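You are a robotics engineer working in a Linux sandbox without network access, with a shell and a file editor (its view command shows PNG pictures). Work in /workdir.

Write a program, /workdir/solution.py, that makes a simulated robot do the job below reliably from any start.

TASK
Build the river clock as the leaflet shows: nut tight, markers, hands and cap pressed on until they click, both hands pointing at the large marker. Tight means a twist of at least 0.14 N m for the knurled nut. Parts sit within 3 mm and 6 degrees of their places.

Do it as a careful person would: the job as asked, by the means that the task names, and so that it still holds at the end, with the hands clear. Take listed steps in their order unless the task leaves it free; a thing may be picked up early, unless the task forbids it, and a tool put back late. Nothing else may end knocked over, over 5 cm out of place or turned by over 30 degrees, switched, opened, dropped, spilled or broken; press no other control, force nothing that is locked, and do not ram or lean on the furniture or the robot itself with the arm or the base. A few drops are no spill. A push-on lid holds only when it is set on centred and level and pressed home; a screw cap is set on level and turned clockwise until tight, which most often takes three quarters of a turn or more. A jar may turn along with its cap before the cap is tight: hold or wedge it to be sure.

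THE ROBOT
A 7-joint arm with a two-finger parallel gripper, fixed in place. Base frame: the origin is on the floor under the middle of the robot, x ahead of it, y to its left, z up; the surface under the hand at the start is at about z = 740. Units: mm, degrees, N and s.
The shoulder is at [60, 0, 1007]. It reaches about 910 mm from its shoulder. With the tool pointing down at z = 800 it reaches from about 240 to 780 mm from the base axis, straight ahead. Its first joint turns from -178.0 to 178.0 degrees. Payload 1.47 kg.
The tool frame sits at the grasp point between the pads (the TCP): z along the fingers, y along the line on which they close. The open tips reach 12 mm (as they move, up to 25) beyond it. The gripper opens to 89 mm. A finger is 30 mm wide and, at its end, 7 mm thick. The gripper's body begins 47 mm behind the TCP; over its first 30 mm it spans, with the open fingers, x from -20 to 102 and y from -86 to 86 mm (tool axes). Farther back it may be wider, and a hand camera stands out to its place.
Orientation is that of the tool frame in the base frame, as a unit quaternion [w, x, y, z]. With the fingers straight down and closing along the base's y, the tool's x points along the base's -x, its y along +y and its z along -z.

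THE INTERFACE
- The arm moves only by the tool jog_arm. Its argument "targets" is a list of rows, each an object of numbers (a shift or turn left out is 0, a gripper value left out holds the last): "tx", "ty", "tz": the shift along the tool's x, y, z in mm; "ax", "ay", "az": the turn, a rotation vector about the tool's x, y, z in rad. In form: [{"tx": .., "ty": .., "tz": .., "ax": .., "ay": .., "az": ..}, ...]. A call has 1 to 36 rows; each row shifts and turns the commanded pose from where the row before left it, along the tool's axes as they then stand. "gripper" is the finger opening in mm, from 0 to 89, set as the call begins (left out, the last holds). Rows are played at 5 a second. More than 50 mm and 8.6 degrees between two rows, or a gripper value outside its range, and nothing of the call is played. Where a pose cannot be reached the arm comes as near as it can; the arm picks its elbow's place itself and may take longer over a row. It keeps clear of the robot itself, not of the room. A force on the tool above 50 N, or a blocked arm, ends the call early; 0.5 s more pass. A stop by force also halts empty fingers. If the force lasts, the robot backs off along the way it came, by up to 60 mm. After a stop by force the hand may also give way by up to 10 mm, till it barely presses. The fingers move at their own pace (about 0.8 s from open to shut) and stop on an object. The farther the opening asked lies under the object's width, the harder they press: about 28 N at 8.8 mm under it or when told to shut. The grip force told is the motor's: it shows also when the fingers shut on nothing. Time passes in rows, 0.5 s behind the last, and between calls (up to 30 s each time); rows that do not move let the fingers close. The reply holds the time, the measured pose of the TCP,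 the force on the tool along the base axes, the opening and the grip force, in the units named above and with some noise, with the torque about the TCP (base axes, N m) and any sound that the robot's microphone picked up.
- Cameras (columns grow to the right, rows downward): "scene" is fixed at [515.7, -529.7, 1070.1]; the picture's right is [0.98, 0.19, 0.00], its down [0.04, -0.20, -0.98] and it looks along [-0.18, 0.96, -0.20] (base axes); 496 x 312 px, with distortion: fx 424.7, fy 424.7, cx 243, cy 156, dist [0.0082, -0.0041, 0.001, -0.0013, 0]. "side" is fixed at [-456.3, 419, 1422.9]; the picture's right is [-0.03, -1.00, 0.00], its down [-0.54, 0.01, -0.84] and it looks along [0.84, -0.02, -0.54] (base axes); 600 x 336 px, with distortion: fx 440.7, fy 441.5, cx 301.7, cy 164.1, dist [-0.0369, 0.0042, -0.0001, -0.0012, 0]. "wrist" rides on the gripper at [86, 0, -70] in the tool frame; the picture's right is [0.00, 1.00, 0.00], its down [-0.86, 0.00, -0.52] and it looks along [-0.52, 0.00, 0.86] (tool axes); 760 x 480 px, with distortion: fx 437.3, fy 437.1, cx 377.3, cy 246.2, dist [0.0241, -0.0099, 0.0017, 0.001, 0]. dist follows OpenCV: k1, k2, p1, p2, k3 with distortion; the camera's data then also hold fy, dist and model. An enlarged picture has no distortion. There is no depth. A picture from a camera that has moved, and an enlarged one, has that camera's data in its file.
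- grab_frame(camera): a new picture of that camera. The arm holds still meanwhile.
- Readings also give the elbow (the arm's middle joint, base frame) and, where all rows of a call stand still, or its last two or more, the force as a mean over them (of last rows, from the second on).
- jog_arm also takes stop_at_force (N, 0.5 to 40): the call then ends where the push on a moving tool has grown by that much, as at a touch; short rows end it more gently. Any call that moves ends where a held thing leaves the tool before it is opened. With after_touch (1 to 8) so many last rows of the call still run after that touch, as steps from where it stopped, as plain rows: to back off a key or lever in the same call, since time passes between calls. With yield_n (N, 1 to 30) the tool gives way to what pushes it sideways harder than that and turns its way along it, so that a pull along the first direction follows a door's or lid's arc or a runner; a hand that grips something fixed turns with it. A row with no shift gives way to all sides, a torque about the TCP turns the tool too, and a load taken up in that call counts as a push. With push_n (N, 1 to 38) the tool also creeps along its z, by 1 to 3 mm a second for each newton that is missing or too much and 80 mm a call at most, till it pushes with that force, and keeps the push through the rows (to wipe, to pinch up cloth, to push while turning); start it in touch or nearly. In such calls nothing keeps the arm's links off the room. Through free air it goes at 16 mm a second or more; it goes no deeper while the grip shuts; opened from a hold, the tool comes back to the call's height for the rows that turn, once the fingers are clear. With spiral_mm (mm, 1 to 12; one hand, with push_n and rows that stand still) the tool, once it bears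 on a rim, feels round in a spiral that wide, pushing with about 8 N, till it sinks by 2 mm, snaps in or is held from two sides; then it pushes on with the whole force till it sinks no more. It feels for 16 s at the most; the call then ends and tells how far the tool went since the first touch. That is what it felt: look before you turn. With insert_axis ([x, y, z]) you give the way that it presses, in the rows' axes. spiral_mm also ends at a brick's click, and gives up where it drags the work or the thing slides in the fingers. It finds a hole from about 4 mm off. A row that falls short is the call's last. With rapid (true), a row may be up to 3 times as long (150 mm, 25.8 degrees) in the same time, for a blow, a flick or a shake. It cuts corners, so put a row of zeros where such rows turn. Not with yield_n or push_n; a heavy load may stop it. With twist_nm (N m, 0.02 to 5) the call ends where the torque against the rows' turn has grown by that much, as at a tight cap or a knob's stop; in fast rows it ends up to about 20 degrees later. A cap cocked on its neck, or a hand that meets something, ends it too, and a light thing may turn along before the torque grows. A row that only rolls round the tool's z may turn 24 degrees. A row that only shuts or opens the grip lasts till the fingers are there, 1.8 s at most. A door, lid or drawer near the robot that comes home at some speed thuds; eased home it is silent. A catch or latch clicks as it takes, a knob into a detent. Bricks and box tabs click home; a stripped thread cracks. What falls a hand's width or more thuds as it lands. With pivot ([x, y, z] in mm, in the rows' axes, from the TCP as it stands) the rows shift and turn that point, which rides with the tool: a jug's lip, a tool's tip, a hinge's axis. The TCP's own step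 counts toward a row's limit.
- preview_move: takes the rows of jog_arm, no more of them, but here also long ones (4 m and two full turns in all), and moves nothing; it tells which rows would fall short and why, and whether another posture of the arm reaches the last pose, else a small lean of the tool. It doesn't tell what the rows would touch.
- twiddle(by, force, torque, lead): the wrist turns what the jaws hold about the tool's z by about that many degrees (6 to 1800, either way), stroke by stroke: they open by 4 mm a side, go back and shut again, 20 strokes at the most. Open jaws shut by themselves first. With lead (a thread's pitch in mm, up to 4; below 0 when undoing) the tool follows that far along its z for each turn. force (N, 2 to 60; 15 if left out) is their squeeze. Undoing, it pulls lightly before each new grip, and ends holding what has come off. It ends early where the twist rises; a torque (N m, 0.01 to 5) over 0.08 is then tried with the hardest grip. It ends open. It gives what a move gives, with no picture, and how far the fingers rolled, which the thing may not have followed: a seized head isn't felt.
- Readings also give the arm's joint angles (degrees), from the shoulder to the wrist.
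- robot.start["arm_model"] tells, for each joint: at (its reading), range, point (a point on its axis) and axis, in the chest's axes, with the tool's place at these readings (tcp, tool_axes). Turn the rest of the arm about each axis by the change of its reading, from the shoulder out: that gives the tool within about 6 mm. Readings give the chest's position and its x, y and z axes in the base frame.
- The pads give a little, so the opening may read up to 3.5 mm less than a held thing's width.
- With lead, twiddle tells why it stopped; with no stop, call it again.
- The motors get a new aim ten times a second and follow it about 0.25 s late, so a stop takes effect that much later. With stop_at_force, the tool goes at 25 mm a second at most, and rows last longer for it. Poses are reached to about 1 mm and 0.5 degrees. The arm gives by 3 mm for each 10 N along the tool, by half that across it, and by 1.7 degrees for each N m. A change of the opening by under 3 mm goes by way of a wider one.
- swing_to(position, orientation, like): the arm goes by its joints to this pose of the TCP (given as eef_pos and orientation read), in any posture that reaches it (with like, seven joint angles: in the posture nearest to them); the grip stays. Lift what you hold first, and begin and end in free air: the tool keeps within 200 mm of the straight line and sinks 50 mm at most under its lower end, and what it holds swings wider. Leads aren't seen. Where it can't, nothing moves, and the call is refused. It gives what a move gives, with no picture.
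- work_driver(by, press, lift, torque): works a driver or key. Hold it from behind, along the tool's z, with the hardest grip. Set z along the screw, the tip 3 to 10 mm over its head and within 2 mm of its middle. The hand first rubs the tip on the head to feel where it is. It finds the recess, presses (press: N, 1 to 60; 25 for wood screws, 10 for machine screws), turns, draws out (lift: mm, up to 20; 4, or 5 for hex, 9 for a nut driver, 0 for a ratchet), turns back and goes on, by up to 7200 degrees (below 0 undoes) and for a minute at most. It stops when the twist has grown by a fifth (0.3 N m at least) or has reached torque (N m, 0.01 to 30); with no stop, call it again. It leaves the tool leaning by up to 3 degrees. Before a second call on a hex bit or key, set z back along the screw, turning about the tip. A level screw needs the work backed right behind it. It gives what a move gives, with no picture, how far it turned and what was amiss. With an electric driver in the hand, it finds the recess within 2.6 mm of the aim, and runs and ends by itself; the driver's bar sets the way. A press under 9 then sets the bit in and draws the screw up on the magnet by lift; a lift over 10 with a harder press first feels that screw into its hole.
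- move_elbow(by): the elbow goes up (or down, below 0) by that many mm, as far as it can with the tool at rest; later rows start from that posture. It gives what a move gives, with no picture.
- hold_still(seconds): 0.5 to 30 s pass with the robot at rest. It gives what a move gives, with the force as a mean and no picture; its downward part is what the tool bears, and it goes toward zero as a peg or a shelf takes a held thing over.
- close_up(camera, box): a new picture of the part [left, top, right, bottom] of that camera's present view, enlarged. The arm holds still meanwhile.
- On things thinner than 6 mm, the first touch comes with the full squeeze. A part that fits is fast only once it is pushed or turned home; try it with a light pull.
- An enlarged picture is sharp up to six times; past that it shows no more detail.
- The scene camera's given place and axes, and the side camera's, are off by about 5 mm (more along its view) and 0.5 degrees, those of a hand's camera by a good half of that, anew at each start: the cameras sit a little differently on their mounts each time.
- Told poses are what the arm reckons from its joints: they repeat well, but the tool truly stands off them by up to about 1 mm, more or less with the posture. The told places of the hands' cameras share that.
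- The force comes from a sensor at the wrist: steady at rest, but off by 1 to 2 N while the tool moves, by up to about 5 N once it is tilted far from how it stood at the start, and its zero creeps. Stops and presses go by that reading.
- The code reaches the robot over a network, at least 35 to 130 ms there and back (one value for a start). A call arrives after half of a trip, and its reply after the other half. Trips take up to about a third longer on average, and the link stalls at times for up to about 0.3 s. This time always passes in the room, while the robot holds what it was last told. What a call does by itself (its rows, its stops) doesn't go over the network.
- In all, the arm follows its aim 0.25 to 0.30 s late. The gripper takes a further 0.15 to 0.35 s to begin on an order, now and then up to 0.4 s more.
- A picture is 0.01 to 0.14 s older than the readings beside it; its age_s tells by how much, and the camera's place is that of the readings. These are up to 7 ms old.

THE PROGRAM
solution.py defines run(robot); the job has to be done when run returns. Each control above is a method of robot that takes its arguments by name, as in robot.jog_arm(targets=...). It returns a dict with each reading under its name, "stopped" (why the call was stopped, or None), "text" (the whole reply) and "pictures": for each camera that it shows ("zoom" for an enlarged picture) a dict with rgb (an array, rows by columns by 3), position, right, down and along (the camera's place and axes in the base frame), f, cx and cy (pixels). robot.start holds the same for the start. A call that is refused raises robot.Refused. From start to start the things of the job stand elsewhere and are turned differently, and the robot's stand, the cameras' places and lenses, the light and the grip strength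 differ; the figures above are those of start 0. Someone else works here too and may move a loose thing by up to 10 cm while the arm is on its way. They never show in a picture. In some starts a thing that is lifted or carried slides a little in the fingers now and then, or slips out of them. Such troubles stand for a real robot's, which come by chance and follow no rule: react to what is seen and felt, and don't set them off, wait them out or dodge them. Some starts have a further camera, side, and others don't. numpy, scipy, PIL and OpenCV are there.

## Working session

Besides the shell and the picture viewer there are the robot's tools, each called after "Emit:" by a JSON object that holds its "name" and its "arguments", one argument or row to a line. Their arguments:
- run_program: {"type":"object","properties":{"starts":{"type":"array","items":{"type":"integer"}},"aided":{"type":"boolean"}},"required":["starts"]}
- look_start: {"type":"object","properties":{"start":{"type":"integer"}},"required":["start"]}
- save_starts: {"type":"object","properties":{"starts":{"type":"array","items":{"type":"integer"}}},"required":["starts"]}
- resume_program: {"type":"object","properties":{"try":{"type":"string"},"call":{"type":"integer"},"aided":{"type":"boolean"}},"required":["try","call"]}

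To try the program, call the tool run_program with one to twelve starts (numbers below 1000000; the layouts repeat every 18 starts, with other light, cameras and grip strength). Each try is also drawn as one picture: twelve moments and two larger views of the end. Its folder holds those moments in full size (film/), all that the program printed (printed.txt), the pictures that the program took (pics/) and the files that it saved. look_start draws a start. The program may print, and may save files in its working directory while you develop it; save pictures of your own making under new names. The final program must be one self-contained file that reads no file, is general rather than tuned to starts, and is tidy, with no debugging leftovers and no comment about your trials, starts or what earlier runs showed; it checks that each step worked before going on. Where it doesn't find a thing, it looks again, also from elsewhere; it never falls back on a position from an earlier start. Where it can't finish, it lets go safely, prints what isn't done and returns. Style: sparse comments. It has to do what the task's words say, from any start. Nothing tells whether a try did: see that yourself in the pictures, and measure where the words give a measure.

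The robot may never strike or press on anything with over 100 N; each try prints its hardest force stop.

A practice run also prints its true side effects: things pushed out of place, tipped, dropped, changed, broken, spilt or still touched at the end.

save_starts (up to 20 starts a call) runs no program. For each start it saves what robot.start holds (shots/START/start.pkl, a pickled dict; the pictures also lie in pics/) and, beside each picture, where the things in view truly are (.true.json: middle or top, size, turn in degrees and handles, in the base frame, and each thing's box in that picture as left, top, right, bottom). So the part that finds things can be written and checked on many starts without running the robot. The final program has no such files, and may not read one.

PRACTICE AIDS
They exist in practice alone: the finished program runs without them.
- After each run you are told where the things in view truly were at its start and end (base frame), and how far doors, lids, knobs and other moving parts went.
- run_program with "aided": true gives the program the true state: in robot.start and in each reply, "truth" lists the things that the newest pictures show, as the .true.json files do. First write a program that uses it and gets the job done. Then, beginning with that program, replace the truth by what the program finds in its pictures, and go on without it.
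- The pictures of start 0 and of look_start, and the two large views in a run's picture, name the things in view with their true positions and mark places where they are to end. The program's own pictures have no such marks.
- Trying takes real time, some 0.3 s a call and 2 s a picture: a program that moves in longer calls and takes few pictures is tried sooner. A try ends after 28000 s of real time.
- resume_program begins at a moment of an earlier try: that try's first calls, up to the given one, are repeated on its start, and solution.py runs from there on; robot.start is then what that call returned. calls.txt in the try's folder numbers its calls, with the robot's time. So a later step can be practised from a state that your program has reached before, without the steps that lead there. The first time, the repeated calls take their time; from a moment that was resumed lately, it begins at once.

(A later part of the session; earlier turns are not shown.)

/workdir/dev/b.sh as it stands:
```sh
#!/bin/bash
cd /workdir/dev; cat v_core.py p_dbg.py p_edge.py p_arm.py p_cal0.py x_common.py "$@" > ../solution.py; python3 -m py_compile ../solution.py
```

View /workdir/m1.png

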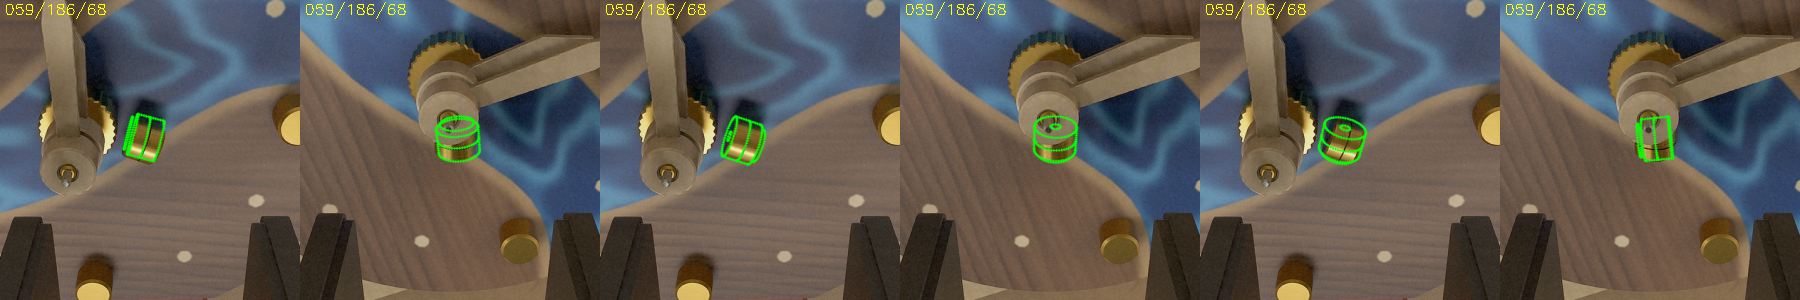

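```bash
cd /workdir/src; ls; cat e0.txt e1.txt | cut -d' ' -f1 | sort | uniq -c; grep -hv '^ok\|^non' e0.txt e1.txt; pgrep -af ev5; cat b.sh; cat z_drop.py; wc -l *.py
```

```text
a_core.py
b.sh
b_edge.py
c_map.py
d_parts.py
ds.py
e0.txt
e1.txt
e2.txt
e_arm.py
ed.py
ev.py
ev2.py
ev3.py
ev4.py
ev5.py
ev6.py
ev7.py
ev8.py
f0.txt
f1.txt
f_bench.py
fe.py
fit.py
g_face.py
h_hand.py
h_job.py
l.sh
lab.py
o1.txt
o2.txt
pv.py
q.py
q2.py
show.py
t1.py
t10.py
t11.py
t12.py
t13.py
t14.py
t15.py
t16.py
t17.py
t18.py
t19.py
t2.py
t20.py
t21.py
t22.py
t23.py
t24.py
t25.py
t26.py
t27.py
t28.py
t29.py
t3.py
t30.py
t31.py
t32.py
t33.py
t34.py
t35.py
t4.py
t5.py
t6.py
t7.py
t8.py
t9.py
x1.py
x2.py
z_dbg.py
z_drop.py
z_exp.py
z_face.py
z_mis.py
z_nut.py
z_wash.py
      1 MISS
      1 non
     12 ok
MISS 043/1 5 movement 8 | picked - | true ag0.34 sh0.42 | false ag0.25 sh0.35
#!/bin/bash
cd /workdir/src; cat a_core.py b_edge.py c_map.py d_parts.py e_arm.py f_bench.py g_face.py h_hand.py h_job.py "$@" > ../solution.py; python3 -m py_compile ../solution.py
import random
_rng = random.Random(); _done = set(); _STEP = ['']
_jog0 = Arm.jog
def _jog(a, poses, *k, **o):
    fr = sys._getframe(1)
    if fr.f_code.co_name == 'go' and fr.f_back.f_code.co_name == 'lower' and _STEP[0] not in _done and len(poses) > 3 and (DROP is None or _STEP[0] in DROP):
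        _done.add(_STEP[0])
        _rng.seed(repr(a.pos.round(0)) + SALT)
        n = _rng.randint(1, len(poses) - 1); rows, aim = a.rows(poses, o.get('step', 45.), 8.5); n = _rng.randint(0, len(rows) - 1)
        if n: a.read(a.robot.jog_arm(targets=rows[:n]))
        a.read(a.robot.jog_arm(targets=rows[n:] + [{'tx': 0.}] * 3, gripper=a.width + 12)); a.aim = a.pos, a.axes
        log('* DROPPED', _STEP[0], n, len(rows)); a.grip(0)
        raise Trouble('dropped')
    return _jog0(a, poses, *k, **o)
Arm.jog = _jog
_persist = Job.persist
def _p(b, name, step):
    _STEP[0] = name
    try: _persist(b, name, step); log('* STEP OK', name)
    except Trouble as t:
        log('* STEP FAILED', name, t)
        raise
Job.persist = _p
def _truth(b, r, t):
    for x in TRUTH.get('last') or []:
        if x['tilt'] > 3 and x['name'] != 'leaflet': log('* tilted', x['name'], x['centre'], x['tilt'], x['foot_top_z'])
after(Bench, 'survey', _truth)
DROP = ['washer', 'nut', 'marker at 6', 'marker at 12', 'hour hand', 'minute hand', 'cap']; SALT = 'c'
Job.attempts = 4
    95 a_core.py
    96 b_edge.py
   173 c_map.py
   351 d_parts.py
    21 ds.py
   204 e_arm.py
    10 ed.py
    30 ev.py
    13 ev2.py
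    16 ev3.py
    15 ev4.py
    12 ev5.py
    15 ev6.py
    20 ev7.py
    15 ev8.py
   333 f_bench.py
    90 fe.py
    33 fit.py
    92 g_face.py
   339 h_hand.py
   378 h_job.py
    61 lab.py
     8 pv.py
    13 q.py
     9 q2.py
    11 show.py
    12 t1.py
    30 t10.py
     7 t11.py
    10 t12.py
    16 t13.py
     9 t14.py
    18 t15.py
    13 t16.py
    17 t17.py
    16 t18.py
    19 t19.py
    15 t2.py
    12 t20.py
    15 t21.py
    29 t22.py
    58 t23.py
    20 t24.py
    23 t25.py
    19 t26.py
    12 t27.py
    24 t28.py
    31 t29.py
     8 t3.py
    15 t30.py
     9 t31.py
     7 t32.py
     6 t33.py
    21 t34.py
    12 t35.py
    15 t4.py
     6 t5.py
    14 t6.py
    17 t7.py
    15 t8.py
    27 t9.py
   320 x1.py
    42 x2.py
    93 z_dbg.py
    29 z_drop.py
    22 z_exp.py
     2 z_face.py
     7 z_mis.py
    29 z_nut.py
    30 z_wash.py
  3624 total
```

```bash
cd /workdir/src; cat a_core.py b_edge.py c_map.py
```

```text
"""Builds the river clock: movement, face, washer, nut, markers, hour hand, minute hand, cap."""
import math
from collections import namedtuple
from functools import partial
from itertools import islice, product, zip_longest

import cv2
import numpy as np
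from scipy import ndimage
from scipy.optimize import least_squares
from scipy.spatial.transform import Rotation

UP = np.array([0., 0., 1.])
TABLE = 740.


class Trouble(Exception):
    pass


def rot(axis, deg):
    return Rotation.from_rotvec(np.asarray(axis, float) * math.radians(deg)).as_matrix()


def rot_z(deg):
    return rot(UP, deg)


def heading(deg):
    return np.array([math.cos(math.radians(deg)), math.sin(math.radians(deg)), 0.])


def bearing(v):
    return math.degrees(math.atan2(v[1], v[0]))


def wrap(deg, period=360.):
    return (deg + period / 2) % period - period / 2


def unit(v):
    return v / np.linalg.norm(v, axis=-1, keepdims=True)


def apart(a, b):
    return np.linalg.norm((a - b)[..., :2], axis=-1)


def at_height(point, z):
    return np.array([point[0], point[1], z], float)


def ramp(values, low, high):
    return np.clip((values - low) / (high - low), 0, 1)


class View:
    """A picture with its camera; mount is the correction of the camera's place (mm) and turn (degrees)."""

    def __init__(self, pic, tool, mount):
        self.rgb = np.ascontiguousarray(pic['rgb'], np.float32)
        self.tone = cv2.GaussianBlur(np.log(self.rgb + 20), (0, 0), .8)
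        self.told = (np.array(pic['position'], float),
                     Rotation.from_matrix(np.array([pic['right'], pic['down'], pic['along']], float).T).as_matrix())
        self.f = np.array([pic['f'], pic.get('fy', pic['f'])], float)
        self.c = np.array([pic['cx'], pic['cy']], float)
        self.dist = np.array(pic.get('dist', [0] * 5), float)
        self.size = np.array(self.rgb.shape[1::-1])
        self.tool = tool
        self.correct(mount)

    def correct(self, mount):
        pos, axes = self.told
        self.pos = pos + axes @ mount[:3]
        self.axes = axes @ rot(mount[3:], 1)

    def project(self, points):
        q = (np.asarray(points) - self.pos) @ self.axes
        depth = np.maximum(q[..., 2], 1.)
        x, y = np.clip(q[..., 0] / depth, -1.6, 1.6), np.clip(q[..., 1] / depth, -1.6, 1.6)
        k1, k2, p1, p2, k3 = self.dist
        r2 = x * x + y * y
        gain = 1 + r2 * (k1 + r2 * (k2 + r2 * k3))
        return self.c + self.f * np.stack([x * gain + 2 * p1 * x * y + p2 * (r2 + 2 * x * x),
                                           y * gain + 2 * p2 * x * y + p1 * (r2 + 2 * y * y)], -1)

    def scale(self, point):
        return self.f[0] / max((point - self.pos) @ self.axes[:, 2], 1.)

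    def inside(self, pixels, margin=0.):
        return np.all((pixels >= margin) & (pixels <= self.size - 1 - margin), axis=-1)

    def sample(self, pixels, image):
        pixels = np.asarray(pixels, np.float32)
        return cv2.remap(image, pixels[..., 0], pixels[..., 1], cv2.INTER_LINEAR, borderMode=cv2.BORDER_REPLICATE)


# Edge models are rows of a point and the edge's direction there.

def line(a, b, spacing):
    a, b = np.array(a, float), np.array(b, float)
    n = max(2, int(np.linalg.norm(b - a) / spacing))
    return np.hstack([a + (b - a) * ((np.arange(n) + .5) / n)[:, None], np.tile(unit(b - a), (n, 1))])


def chain(corners, z, spacing):
    return np.vstack([line((*a, z), (*b, z), spacing) for a, b in zip(corners, corners[1:])])


def ring(radius, z, spacing=.7, centre=(0., 0.)):
    a = np.linspace(0, 2 * np.pi, max(10, int(6 * radius / spacing)), endpoint=False)
    c, s = np.cos(a), np.sin(a)
    return np.stack([centre[0] + radius * c, centre[1] + radius * s, 0 * a + z, -s, c, 0 * a], 1)


def placed(edges, pos, axes):
    return np.hstack([edges[:, :3] @ axes.T + pos, edges[:, 3:] @ axes.T])


def turned(sections, extra=(), spacing=.7):
    """The edges that an eye sees of a part made of (radius, bottom, top) cylinders."""
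    def model(eye):
        edges = list(extra)
        for radius, low, high in sections:
            edges += [ring(radius, z, spacing) for z in (low, high)]
            if math.hypot(*eye[:2]) > 2 * radius:
                for side in (-1, 1):
                    foot = radius * heading(bearing(eye) + side * math.degrees(math.acos(radius / math.hypot(*eye[:2]))))
                    edges.append(line(foot + low * UP, foot + high * UP, spacing))
        edges = np.vstack(edges)
        points = edges[:, :3]
        rays = eye - points + 1e-6
        nearest = -(points[:, :2] * rays[:, :2]).sum(1) / (rays[:, :2] ** 2).sum(1)
        seen = np.ones(len(edges), bool)
        for radius, low, high in sections:
            ends = np.sort([(z - points[:, 2]) / rays[:, 2] for z in (low + .05, high - .05)], axis=0).clip(0, 1)
            closest = points + np.clip(nearest, *ends)[:, None] * rays
            seen &= (ends[1] <= ends[0]) | (np.hypot(*closest[:, :2].T) > radius - .01)
        return edges[seen]
    return model


def find_edges(view, edges, reach):
    """For each model point: the picture's edge across it, the normal there and the edge's strength."""
    pixels = view.project(edges[:, :3])
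    along = view.project(edges[:, :3] + .2 * edges[:, 3:]) - pixels + 1e-9
    normals = unit(along[:, ::-1] * [1, -1])
    span = max(reach * view.scale(edges[:, :3].mean(0)), 1.5)
    steps = np.arange(-math.ceil(2 * span) - 4, math.ceil(2 * span) + 5) / 2
    strip = view.sample(pixels[:, None] + steps[:, None] * normals[:, None], view.tone)
    strength = np.linalg.norm(ndimage.gaussian_filter1d(strip, 1.5, axis=1, order=1), axis=2)
    peak = (strength >= np.roll(strength, 1, 1)) & (strength > np.roll(strength, -1, 1)) & (np.abs(steps) <= span)
    best = np.clip(np.argmax(peak * np.sqrt(strength) * np.exp(-(steps / span) ** 2), 1), 1, len(steps) - 2)
    rows = np.arange(len(edges))
    low, top, high = (strength[rows, best + k] for k in (-1, 0, 1))
    offset = steps[best] + .25 * np.clip((high - low) / np.maximum(2 * top - low - high, 1e-9), -1, 1)
    return pixels + offset[:, None] * normals, normals, top * peak[rows, best] * view.inside(pixels, 3)


Fit = namedtuple('Fit', 'pos axes share')


def fit_edges(views, model, pos, axes, spread, reaches=(2.5, 1.2, .6, .4), frame=np.eye(3)):
    """Shift and turn a model, by about spread (mm and degrees along frame), onto the edges in the pictures."""
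    spread = np.array(spread, float)
    free = np.eye(6)[spread > 0] * spread

    def pose(x):
        change = x @ free
        return pos + frame @ change[:3], rot(frame @ change[3:], 1) @ axes

    x = np.zeros(len(free))
    for reach in reaches:
        p, r = pose(x)
        marks = []
        for view in views:
            edges = model((view.pos - p) @ r)
            found, normals, strength = find_edges(view, placed(edges, p, r), reach)
            weight = np.sqrt(np.minimum(strength / (np.percentile(strength, 60) + 1e-6), 1))
            marks.append((view, edges[:, :3], found, normals / view.scale(p), weight, strength))

        def offsets(y):
            q, s = pose(y)
            return np.concatenate([((v.project(e @ s.T + q) - f) * n).sum(1) for v, e, f, n, _, _ in marks])

        weights = np.concatenate([m[4] for m in marks])
        x = least_squares(lambda y: np.r_[offsets(y) * weights, y * reach / 4], x, loss='cauchy', f_scale=reach / 4, max_nfev=8).x
    strength = np.concatenate([m[5] for m in marks])
    grain = max(.25, .7 / views[0].scale(pos))
    good = (np.abs(offsets(x)) < grain) * ramp(strength, .004, .012)
    return Fit(*pose(x), float(good.mean()))


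def tip_reach(width):
    return math.sqrt(55. ** 2 - (width / 2 - 9) ** 2) - 30.


def clear_of_fingers(view):
    mask = np.ones(view.rgb.shape[:2], np.uint8)
    pos, axes, width = view.tool
    for side in (-1, 1):
        for thickness, start in ((8, 1), (15, -10), (22, -36)):
            corners = np.array([(x, side * (width / 2 + y), tip_reach(width) + z)
                                for x in (-15.5, 15.5) for y in (-1, thickness) for z in (start, -60)])
            cv2.fillConvexPoly(mask, cv2.convexHull(view.project(pos + corners @ axes.T).astype(np.int32)), 0)
    return cv2.erode(mask, np.ones((7, 7), np.uint8)).astype(np.float32)


def bench_colour(view):
    """Logarithm of the commonest warm colour in the picture."""
    logs = np.log(cv2.GaussianBlur(view.rgb, (0, 0), 1.5)[::4, ::4].reshape(-1, 3) + 4)
    logs = logs[logs[:, 0] - logs[:, 2] >= min(.3, np.percentile(logs[:, 0] - logs[:, 2], 90))]
    colour = np.median(logs, 0)
    for _ in range(4):
        off = logs - colour
        off = np.abs(off - .7 * off.mean(1, keepdims=True)).max(1)
        colour = np.median(logs[off <= max(.09, off.min())], 0)
    if colour[0] > math.log(252):
        colour[0] = max(colour[0], colour[1] + .28)
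    return colour


def tints(view, colour):
    """Brightness, green over red and blue over green against the bench, and what is burnt out."""
    rgb = cv2.GaussianBlur(view.rgb, (0, 0), .8)
    (r, g, b), burnt = np.moveaxis(np.log(rgb + 4) - colour.astype(np.float32), 2, 0), ramp(rgb, 244, 252)
    # A burnt-out channel is taken to be as strong as it would be on wood.
    g = g + burnt[..., 1] * np.maximum(b - .07 - g, 0)
    r = r + burnt[..., 0] * np.maximum(g - .11 * ramp(g, .15, .35) - r, 0)
    return np.dstack([(r + g + b) / 3, g - r, b - g, burnt[..., 2]])


def light(t):
    return t[..., 0]


def bench(t):
    return ramp(np.hypot(t[..., 1], .6 * t[..., 2]), .08, .04)


def pale(t):
    return ramp(t[..., 1], .025, .06) * ramp(t[..., 2], .3, .2) * ramp(t[..., 0], .03, .22)


def walnut(t):
    return ramp(t[..., 2] - t[..., 1], .08, .13) * ramp(t[..., 1], .15, .08)


def grey(t):
    return ramp(t[..., 1], .1, .18) * ramp(t[..., 2], .1, .22) * ramp(t[..., 2], .75, .55)


def black(t):
    return grey(t) * ramp(t[..., 0], .25, .05)


def dark(t):
    return np.maximum(black(t), ramp(t[..., 0], -.3, -.6))


def white(t):
    return np.max([grey(t) * ramp(t[..., 0], 0., .25), ramp(t[..., 0], .55, .7), t[..., 3]], 0)


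def red(t):
    return ramp(t[..., 1], -.14, -.25)


def blue(t):
    return ramp(t[..., 1] + t[..., 2], .8, 1.05) * ramp(t[..., 1], .35, .55)


def brass(t):
    return ramp(t[..., 2], -.1, -.3)


def shiny(t):
    return np.maximum(brass(t), ramp(t[..., 1], .14, .22) * ramp(t[..., 0], .2, .4))


def wooden(t):
    return np.maximum(bench(t), pale(t)) * (1 - shiny(t))


def box(x0, x1, y0, y1):
    return lambda x, y: (x >= x0) & (x <= x1) & (y >= y0) & (y <= y1)


def band(inner, outer, centres=((0., 0.),)):
    return lambda x, y: np.any([np.abs(np.hypot(x - c[0], y - c[1]) - (inner + outer) / 2) <= (outer - inner) / 2 for c in centres], 0)


def rim(x0, x1, y0, y1, gap, width):
    return lambda x, y: (box(x0 - gap - width, x1 + gap + width, y0 - gap - width, y1 + gap + width)(x, y)
                         & ~box(x0 - gap, x1 + gap, y0 - gap, y1 + gap)(x, y))


def grid(centre, half, step, z):
    x, y = np.meshgrid(*[np.arange(-half, half + step / 2, step)] * 2)
    return np.dstack([x + centre[0], y + centre[1], np.full_like(x, z, float)])


Pattern = namedtuple('Pattern', 'size period terms')


class Survey:
    """Pictures of the bench, laid onto level planes to search them for patterns of (colour, region, weight) terms."""

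    def __init__(self, views, colour=None):
        self.views = views
        self.tints = [tints(v, bench_colour(v) if colour is None else colour) for v in views]
        self.clear = [clear_of_fingers(v) for v in views]

    def shares(self, colours, points):
        """How much of each colour the points show, trusting steep views most."""
        total, sums = 1e-9, [0] * len(colours)
        for view, tint, clear in zip(self.views, self.tints, self.clear):
            pixels = view.project(points)
            weight = (view.sample(pixels, clear) > .99) * view.inside(pixels, 1) * unit(view.pos - points)[..., 2] ** 6
            sample = view.sample(pixels, tint)
            total, sums = total + weight, [s + colour(sample) * weight for s, colour in zip(sums, colours)]
        return [(s / total).astype(np.float32) for s in sums]

    def bench_top(self, points):
        """Which points of a grid lie within the outline of the largest wooden area."""
        areas = ndimage.label(ndimage.minimum_filter(self.shares([wooden], points)[0] > .4, 3))[0]
        cells = np.argwhere(areas == np.bincount(areas[areas > 0], minlength=1).argmax())[:, ::-1].astype(np.int32)
        return cv2.fillConvexPoly(np.zeros(areas.shape, np.uint8), cv2.convexHull(cells), 1) > 0

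    def scores(self, pattern, points, yaws):
        step = points[0, 1, 0] - points[0, 0, 0]
        colours = list(dict.fromkeys(term[0] for term in pattern.terms))
        shares = self.shares(colours, points)
        x, y = np.meshgrid(*[np.arange(-round(pattern.size / step), round(pattern.size / step) + 1) * step] * 2)
        best, turn = np.full(points.shape[:2], -9.), np.zeros(points.shape[:2])
        for yaw in yaws:
            c, s, _ = heading(yaw)
            score = 0
            for share, colour in zip(shares, colours):
                masks = [(region(c * x + s * y, c * y - s * x), weight) for kind, region, weight in pattern.terms if kind is colour]
                kernel = sum(mask * weight / max(mask.sum(), 1) for mask, weight in masks).astype(np.float32)
                score = score + cv2.filter2D(share, -1, kernel, borderType=cv2.BORDER_CONSTANT)
            best, turn = np.maximum(best, score), np.where(score > best, yaw, turn)
        return best, turn

    def near(self, pattern, centre, reach, step, yaws):
        """Score, place and yaw of the best match within reach of centre."""
        points = grid(centre, pattern.size + reach, step, centre[2])
        score, yaw = self.scores(pattern, points, yaws)
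        at = np.unravel_index(np.argmax(np.where(apart(points, centre) <= reach, score, -9)), score.shape)
        return float(score[at]), points[at], float(yaw[at])

    def find(self, pattern, centre, reach, step):
        turn = min(pattern.period, math.degrees(1.5 * step / pattern.size))
        _, pos, yaw = self.near(pattern, centre, reach, step, np.arange(0, pattern.period, turn))
        return self.near(pattern, pos, 2.5 * step, step / 3, yaw + turn * np.linspace(-1, 1, 9))

    def peaks(self, pattern, points, allowed, least, spacing, most):
        """Scores and places of a round pattern, best first."""
        score, found = np.where(allowed, self.scores(pattern, points, [0])[0], -9), []
        while score.max() > least and len(found) < most:
            found.append((score.max(), points[np.unravel_index(score.argmax(), score.shape)]))
            score[apart(points, found[-1][1]) < spacing] = -9
        return found
```

```bash
cd /workdir/src; cat d_parts.py
```

```text
DOTS = np.array([62 * heading(a) for a in (30, 60, 120, 150, 210, 240, 300, 330)])
REST_TURN = -12
CORNERS = ((1, 1), (-1, 1), (-1, -1), (1, -1))


def river(x, y):
    return (np.hypot(x, y) < 82) & (np.abs(y - 24.5 * np.sin(x / 39)) < 14)


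def hand_pattern(tip):
    def body(x, y, grown=0):
        return band(0, 7 + grown)(x, y) | box(0, tip - 5 + 2 * grown, -3 - grown, 3 + grown)(x, y)
    return Pattern(tip + 14, 360, [(pale, band(3.5, 7), .45), (pale, box(8, tip - 12, -3, 3), .3),
                                   (pale, box(tip - 16, tip - 6, -2, 2), .25), (pale, lambda x, y: body(x, y, 8) & ~body(x, y, 4), -1.2),
                                   (pale, box(tip + 1, tip + 9, -2, 2), -.3), (brass, body, -.5)])


PATTERNS = {
    'jig': Pattern(150, 360, [(red, box(-38, 38, -88, -75), .4), (pale, box(-98, 98, -70, 98), .4),
                              (bench, rim(-100, 100, -95, 100, 2, 10), .2)]),
    'leaflet': Pattern(252, 360, [(white, box(-208, 208, 1, 9), .45), (bench, box(-208, 208, -11, -2), .25),
                                  (bench, lambda x, y: box(213, 250, -4, 5)(np.abs(x), y), .15),
                                  (white, lambda x, y: box(170, 208, 1, 9)(np.abs(x), y), .15)]),
    'face': Pattern(100, 360, [(blue, river, .5), (walnut, lambda x, y: (np.hypot(x, y) < 82) & (y > -72) & (np.abs(y) > 42), .5),
                               (walnut, lambda x, y: (np.hypot(x, y) < 96) & ((np.hypot(x, y) > 87) | (y < -76)), -.4)]),
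    'dots': Pattern(72, 360, [(light, band(0, 2, DOTS), 1), (light, band(3.5, 6, DOTS), -1)]),
    'twelve': Pattern(86, 360, [(light, band(4.4, 5.5, [(0, 62)]), -1), (light, band(7, 9, [(0, 62)]), 1),
                                (walnut, box(-18, 18, 76, 82), 1)]),
    'block': Pattern(115, 180, [(pale, box(-99, 99, -21, 21), 1), (pale, rim(-100, 100, -22, 22, 2, 10), -1.5)]),
    'dark': Pattern(62, 1, [(dark, band(0, 8), .4), (dark, band(8, 24), .4), (wooden, band(45, 62), .2)]),
    'movement': Pattern(62, 90, [(black, box(-27, 27, -27, 27), .6), (wooden, rim(-28, 28, -28, 28, 1, 7), .2),
                                 (wooden, rim(-28, 28, -28, 28, 8, 8), .2)]),
    'washer': Pattern(20, 1, [(grey, band(7.5, 11.5), 1), (grey, band(0, 3.5), -.4), (grey, band(15, 20), -.5),
                              (wooden, band(15, 20), .2)]),
    'hub': Pattern(16, 1, [(pale, band(3.5, 6.5), 1), (pale, band(11, 15), -1.3), (brass, band(0, 7), -.5)]),
    'hour hand': hand_pattern(38),
    'minute hand': hand_pattern(51),
}

SHAFT = [(5, 33, 43.5), (3, 45, 54), (2, 54, 63), (1.1, 63, 68)]
STACK = [(12.5, 32, 34), (11, 34, 43), (8, 45.7, 53.7), (7, 54.7, 62.7)]
SEATS = {'hour hand': 45.7, 'minute hand': 54.7, 'cap': 63.7}


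def movement_edges(eye):
    """The shaft and the case's silhouette."""
    sides = [placed(line((28, -23, 0), (28, 23, 0), 1.), UP * z, rot_z(a)) for a in (0, 90, 180, 270)
             for z, facing in ((.7, eye[2] < 0), (17., eye[2] > 18)) if (eye @ heading(a) > 28) != facing]
    return turned(SHAFT, sides, .5)(eye)


def jig_edges(_):
    bracket = [(13.7, 29.7), (13.7, 37.7), (37.7, 37.7), (37.7, 13.7), (29.7, 13.7)]
    return np.vstack([chain([(a * x, b * y) for x, y in bracket], 6, 1.5) for a, b in CORNERS]
                     + [ring(7, 17.5, 1.5, (50 * a, 50 * b)) for a, b in CORNERS])


# tips: how far above the part's foot the finger tips take it; lumps: convex pieces that make up its body.
Shape = namedtuple('Shape', 'width height tips edges lumps')


def drums(sections):
    return [np.vstack([ring(radius, z, 1.5)[:, :3] for z in (low, high)]) for radius, low, high in sections]


def round_shape(height, tips, sections, *extra):
    return Shape(2 * max(s[0] for s in sections), height, tips, turned(sections, extra), drums([*sections, (1, 0, height)]))


def hand_shape(radius, bore, root, shoulder, tip):
    hub, blade = [(radius, 0, 7.9)], [(radius, root), shoulder, (tip, 0), (shoulder[0], -shoulder[1]), (radius, -root)]
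    below, above = (turned(hub, [ring(bore, end), chain(blade, side, 1.)]) for end, side in ((0, 0), (8, 2)))
    return Shape(2 * radius, 8, 3, lambda eye: (above if eye[2] > 1 else below)(eye),
                 drums(hub) + [np.array([(x, y, z) for x, y in blade for z in (0, 2)])])


SHAPES = {
    'movement': Shape(56, 18, 8, movement_edges,
                      drums([(5, 18, 45)] + SHAFT[1:3]) + [np.array(list(product((-27, 27), (-27, 27), (0, 18))))]),
    'bush': round_shape(20, 3, [(5, 0, 20)]),
    'washer': round_shape(2, -4.5, [(12.5, 0, 2)], ring(5.5, 2)),
    'nut': round_shape(9, 2, [(11, 0, 9)], ring(5.2, 9)),
    'small marker': round_shape(17, 9, [(3.8, .5, 7), (6, 7, 16.1)], ring(5.2, 17)),
    'large marker': round_shape(17, 9, [(5.8, .5, 7), (8, 7, 16.1)], ring(7.2, 17)),
    'cap': round_shape(9, 1.5, [(6, 0, 7.7)], ring(4.85, 9), ring(6, 4.1), ring(1.4, 0)),
    'hour hand': hand_shape(8, 3.3, 4, (26.6, 5), 38),
    'minute hand': hand_shape(7, 2.3, 2.9, (36, 3.4), 51),
}
SHAPES['stud'] = SHAPES['large marker']
STUDS = ('small marker', 'large marker', 'cap')
BRASS = STUDS + ('nut',)
HANDS = ('hour hand', 'minute hand')
# A hand's hub is eight-sided to the touch, and creeps round in the fingers unless it is held by its flats.
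HUB_FLATS = np.array([22.5, -22.5, 67.5, -67.5])

# Obstacles are upright prisms: x, y, half length, half width, corner radius, height.
SOLIDS = {
    'jig': [(0, 3, 100, 97.5, 0, 0), (0, -81.5, 40, 6.5, 0, 27)] + [(50 * a, 50 * b, 0, 0, 7, 18) for a, b in CORNERS]
           + [(26 * a, 26 * b, 12, 12, 0, 6) for a, b in CORNERS],
    'leaflet': [(0, 99 + 3.4 * k, 211.5, 100 - 3.4 * k, 0, 13.4 * (k + 1)) for k in range(20)],
    'block': [(0, 0, 101, 23, 0, 17)],
    'rest': [(-40, 0, 8, 60, 0, 24), (40, 0, 8, 60, 0, 24), (0, 0, 32, 12, 0, 12)],
    'face': [(0, 0, 0, 0, 85, 14)],
    'movement': [(0, 0, 28, 28, 0, 18), (0, 0, 0, 0, 6, 74)],
    'hour hand': [(0, 0, 0, 0, 8, 8), (21, 0, 17, 5, 0, 2)],
    'minute hand': [(0, 0, 0, 0, 7, 8), (27, 0, 24, 4, 0, 2)],
}


class Thing:
    """pos is the middle of the foot; the axes' z runs from foot to top and their x along a hand's blade."""

    def __init__(self, kind, pos, axes=np.eye(3)):
        self.kind, self.pos, self.axes = kind, np.array(pos, float), axes
        self.fitted = False

    @property
    def yaw(self):
        return bearing(self.axes[:, 0])

    @property
    def middle(self):
        return self.pos + self.axes[:, 2] * SHAPES[self.kind].height / 2

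    @property
    def standing(self):
        return self.axes[2, 2] > .995

    @property
    def lies(self):
        return abs(self.axes[2, 2]) < .6

    @property
    def leans(self):
        return .6 <= abs(self.axes[2, 2]) <= .995

    @property
    def lumps(self):
        return [self.pos + lump @ self.axes.T for lump in SHAPES[self.kind].lumps]

    @property
    def depth(self):
        """From the middle down to the lowest point."""
        return self.middle[2] - np.vstack(self.lumps)[:, 2].min()

    @property
    def top(self):
        return np.vstack(self.lumps)[:, 2].max()

    def spot(self, x, y, z=0.):
        return self.pos + self.axes @ [x, y, z]

    def solids(self):
        """Rows of x, y, yaw, half length, half width, corner radius, top."""
        if not self.standing:
            outlines = [(cv2.minAreaRect(lump[:, :2].astype(np.float32)), lump[:, 2].max()) for lump in self.lumps]
            return [(*centre, yaw, size[0] / 2, size[1] / 2, 0, top) for (centre, size, yaw), top in outlines]
        prisms = SOLIDS.get(self.kind) or [(0, 0, 0, 0, SHAPES[self.kind].width / 2, SHAPES[self.kind].height)]
        return [(*self.spot(x, y)[:2], self.yaw, *size, self.pos[2] + top) for x, y, *size, top in prisms]


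def rest_of(face):
    return Thing('rest', at_height(face.pos, TABLE), rot_z(face.yaw + REST_TURN))


def gaps(things, points):
    """For each point and solid: the level distance between them, and how far the point lies under the solid's top."""
    x, y, yaw, length, width, radius, top = np.array([s for thing in things for s in thing.solids()]).T
    c, s = np.cos(np.radians(yaw)), np.sin(np.radians(yaw))
    dx, dy = points[:, :1] - x, points[:, 1:2] - y
    along, across = np.abs(c * dx + s * dy) - length, np.abs(c * dy - s * dx) - width
    distance = np.hypot(np.maximum(along, 0), np.maximum(across, 0)) + np.minimum(np.maximum(along, across), 0) - radius
    return distance, top - points[:, 2:]


def touches(thing, points, margin=10.):
    distance, depth = gaps([thing], points)
    return bool(((distance < margin) & (depth > -margin / 2)).any())


def shell(xs, ys, zs, step):
    points = np.stack(np.meshgrid(*[np.linspace(a, b, 1 + math.ceil((b - a) / step)) for a, b in (xs, ys, zs)]), -1).reshape(-1, 3)
    return points[((points == points.min(0)) | (points == points.max(0))).any(1)]


BODY = np.vstack([shell((-20, 37), (-52, 52), (-150, -48), 21), shell((37, 110), (-45, 45), (-102, -62), 21),
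                  shell((-56, -20), (-25, 25), (-124, -87), 25), shell((-45, 45), (-45, 45), (-300, -150), 45)])


def tool_points(width):
    tip = tip_reach(width)
    knuckle = min(52, 86 - width / 2)
    section = [(0, tip), (3.5, tip), (7, tip), (7, tip - 9), (14, tip - 10), (14, tip - 22), (14, tip - 35), (30, tip - 42),
               (knuckle, -44), (knuckle, -60)]
    return np.vstack([BODY, [(x, side * (width / 2 + y), z) for x in np.linspace(-15, 15, 7) for y, z in section for side in (-1, 1)]])


# Parts are searched for in pictures at a quarter of their size: by their edges, brass ones by their colour as well.

def silhouette(view, lumps, corner, size):
    canvas = np.zeros(size, np.uint8)
    for lump in lumps:
        cv2.fillConvexPoly(canvas, cv2.convexHull(((view.project(lump) - corner) * 4).astype(np.int32)), 255, cv2.LINE_8, 4)
    return canvas / np.float32(255)


def brass_mask(view, place, others=()):
    """1 on brass, -1 off it, and little on the other lumps."""
    logs = np.log(cv2.GaussianBlur(view.rgb, (0, 0), 2)[::4, ::4] + 4)
    yellow = logs @ np.float32([.3, .7, -1])
    mask = ramp(yellow - np.median(yellow), .2, .5)
    reach = 2 * int(2 * view.scale(place)) + 1
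    glare = ramp(logs[..., 1] - np.median(logs[..., 1]), .3, .5) * ramp(logs[..., 1], 5.1, 5.3)
    mask = 2 * np.maximum(mask, glare * cv2.dilate(mask, np.ones((reach, reach), np.uint8))) - 1
    return np.minimum(mask, 1 - .85 * silhouette(view, others, 0, mask.shape))


def edge_field(view, place, others=(), blur=.8):
    """Cosine and sine of twice the edges' direction; 0 where there are none and on the other lumps."""
    down, right = np.gradient(cv2.GaussianBlur(view.tone, (0, 0), 1.2), axis=(0, 1))
    field = ((right + 1j * down) ** 2).sum(2)
    field /= np.abs(field) + .02 ** 2
    parts = [cv2.GaussianBlur(part.astype(np.float32), (0, 0), blur * view.scale(place))[::4, ::4] for part in (field.real, field.imag)]
    return [part * (1 - silhouette(view, others, 0, part.shape)) for part in parts]


def edge_marks(view, thing):
    """Places on the part's edges in the small picture, and the field that is due there."""
    edges = placed(SHAPES[thing.kind].edges((view.pos - thing.pos) @ thing.axes), thing.pos, thing.axes)
    pixels = view.project(edges[:, :3])
    along = np.angle((view.project(edges[:, :3] + .2 * edges[:, 3:]) - pixels) @ [1, 1j])
    return pixels / 4, -np.array([np.cos(2 * along), np.sin(2 * along)]) / len(pixels)


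def agreement(views, fields, thing):
    """How well the part's edges run along those of the pictures, up to 1."""
    marks = [edge_marks(view, thing) for view in views]
    return sum(view.sample(cells[None], part)[0] @ weights
               for view, field, (cells, due) in zip(views, fields, marks) for part, weights in zip(field, due)) / len(views)


def brass_area(views, masks, thing):
    """How many mm2 more of the part's outline lie on brass than off it."""
    return np.mean([(silhouette(view, thing.lumps, 0, mask.shape) * mask).sum() * 16 / view.scale(thing.middle) ** 2
                    for view, mask in zip(views, masks)])


def response(view, field, mask, guess):
    """How well the part fits with its middle at each place of the small picture."""
    anchor, (cells, due) = view.project(guess.middle), edge_marks(view, guess)
    cells = np.rint(cells - anchor / 4).astype(int)
    half = int(np.abs(cells).max()) + 2
    kernels = list(np.zeros((2, 2 * half + 1, 2 * half + 1), np.float32))
    for kernel, weights in zip(kernels, due):
        np.add.at(kernel, tuple(cells.T[::-1] + half), weights)
    if mask is not None:
        outline = silhouette(view, guess.lumps, anchor - 4 * half, kernels[0].shape)
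        kernels.append(.15 * outline / outline.sum())
    return sum(cv2.filter2D(image, -1, kernel, borderType=cv2.BORDER_CONSTANT) for image, kernel in zip([*field, mask], kernels))


def match(views, fields, masks, guess, reach, rises):
    """Shift a part to where it fits the pictures best; gives how well it does."""
    places = np.vstack([grid(guess.middle, reach, reach / 24, guess.middle[2] + rise) for rise in rises])
    score = np.mean([view.sample(view.project(places) / 4, response(view, field, mask, guess))
                     for view, field, mask in zip_longest(views, fields, masks)], 0)
    guess.pos = guess.pos + places[np.unravel_index(score.argmax(), score.shape)] - guess.middle
    return float(score.max())


def blade_turns(views, hand, rises, span=90):
    """The likeliest axes for a hand whose hub is in place; the grain and the river's shores can look like a blade too."""
    fields, turns = [edge_field(view, hand.pos) for view in views], [hand.axes @ rot_z(turn) for turn in range(-span, span + 1, 2)]
    scores = np.array([match(views, fields, [], Thing(hand.kind, hand.pos, axes), 1., rises) for axes in turns])
    peaks = np.flatnonzero(scores == ndimage.maximum_filter1d(scores, 11))
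    return [turns[k] for k in sorted(peaks, key=lambda k: -scores[k])[:3]]


def attitudes(kind):
    """Groups of the ways that such a part may be turned, each with whether it rests like that on a level floor."""
    def turns(tilts, step, spins=(0,)):
        return [rot_z(yaw) @ rot([0, 1, 0], tilt) @ rot_z(spin) for tilt in tilts for yaw in range(0, 360, step) for spin in spins]

    if kind in HANDS:
        return [(turns([0], 5), True), (turns([180], 5), True), (turns([90], 8, (-80, 80)), False), (turns([30, 42], 8), False),
                (turns([20], 45, range(0, 360, 10)), False), (turns([160], 90, range(0, 360, 10)), False)]
    if kind == 'movement':
        return [(turns([0], 360, range(0, 90, 5)), True), (turns([14], 45, range(0, 90, 10)), False),
                (turns([30], 45, range(0, 90, 10)), False), (turns([90, 106], 10), False)]
    groups = [(turns([0], 360), True), (turns([22, 42], 30), False), (turns([60, 75], 20), False)]
    if kind != 'washer':
        lying = turns([90, 71] if kind == 'large marker' else [90], 15)
        groups += [(part, True) for part in np.split(np.array(lying), 4)]
    if kind in STUDS:
        groups.append((turns([180], 360), True))
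    return groups


def resting(kind, axes, place, floor):
    thing = Thing(kind, np.zeros(3), axes)
    thing.pos = at_height(place, floor + thing.depth) - thing.middle
    return thing


def refine(views, thing, at_rest):
    """Fit the part to the edges in the pictures; gives the share of them that is found."""
    shape = SHAPES[thing.kind]
    wide = min(1, shape.width / 20) if thing.kind in BRASS else 1
    sway, spin = 3 * thing.lies, 6 * (thing.lies or thing.kind in HANDS + ('movement',))
    spread = [2, 2, .7, sway, sway, spin] if at_rest else [3, 3, 3, 8, 8, 6]
    for reaches in [(4 * wide, 2.5 * wide, 1.2)] * (not at_rest) + [(2.5 * wide, 1.2, .6, .4)]:
        thing.pos, thing.axes, share = fit_edges(views, shape.edges, thing.pos, thing.axes, spread, reaches)
    if thing.standing:
        thing.axes = rot_z(thing.yaw)
    return share


def identify(views, floors, place, reach, rises, others):
    """The part near the place, or None. It stands on one of its kind's floors, or lies or leans by these rises over the first."""
    masks = [brass_mask(view, place, others) for view in views if set(floors) <= set(BRASS)]
    fields, sharp = ([edge_field(view, place, others, blur) for view in views] for blur in (.55 if masks else .8, .25))
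    matches = []
    for kind, levels in floors.items():
        for group, at_rest in attitudes(kind):
            for floor in levels if group[0][2, 2] == 1 else levels[:1]:
                guesses = [resting(kind, axes, place, floor) for axes in group]
                scored = [(match(views, fields, masks, g, reach, [0] if at_rest else rises), g, at_rest) for g in guesses]
                matches += sorted(scored, key=lambda m: -m[0])[:1 if at_rest or masks else 2]

    def merit(thing, at_rest):
        share, fit = refine(views, thing, at_rest), agreement(views, sharp, thing)
        if masks:
            return fit + brass_area(views, masks, thing) / 1000 + at_rest * (.22 * thing.lies + .05 * thing.standing) - .66
        return fit + share + at_rest * (.1 + .08 * thing.standing) - 1.05

    matches = sorted(matches, key=lambda m: -m[0] * (1 + .15 * m[2]))[:14 if masks else 8]
    best, found = max(((merit(thing, at_rest), thing) for _, thing, at_rest in matches), key=lambda m: m[0])
    return found if best > 0 else None


def threaded(views, kind, seat):
    """The part, if it sits on the shaft at its seat or a little over it."""
    fields, sharp = ([edge_field(view, seat, blur=blur) for view in views] for blur in (.55, .25))
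    rises = np.arange(0, 9.)
    guesses = [Thing(kind, seat, axes) for axes in (blade_turns(views, Thing(kind, seat), rises, 180) if kind in HANDS else [np.eye(3)])]
    for guess in guesses:
        match(views, fields, [], guess, 1., rises)
    thing = max(guesses, key=lambda guess: refine(views, guess, True))
    return thing if agreement(views, sharp, thing) > .45 else None
```

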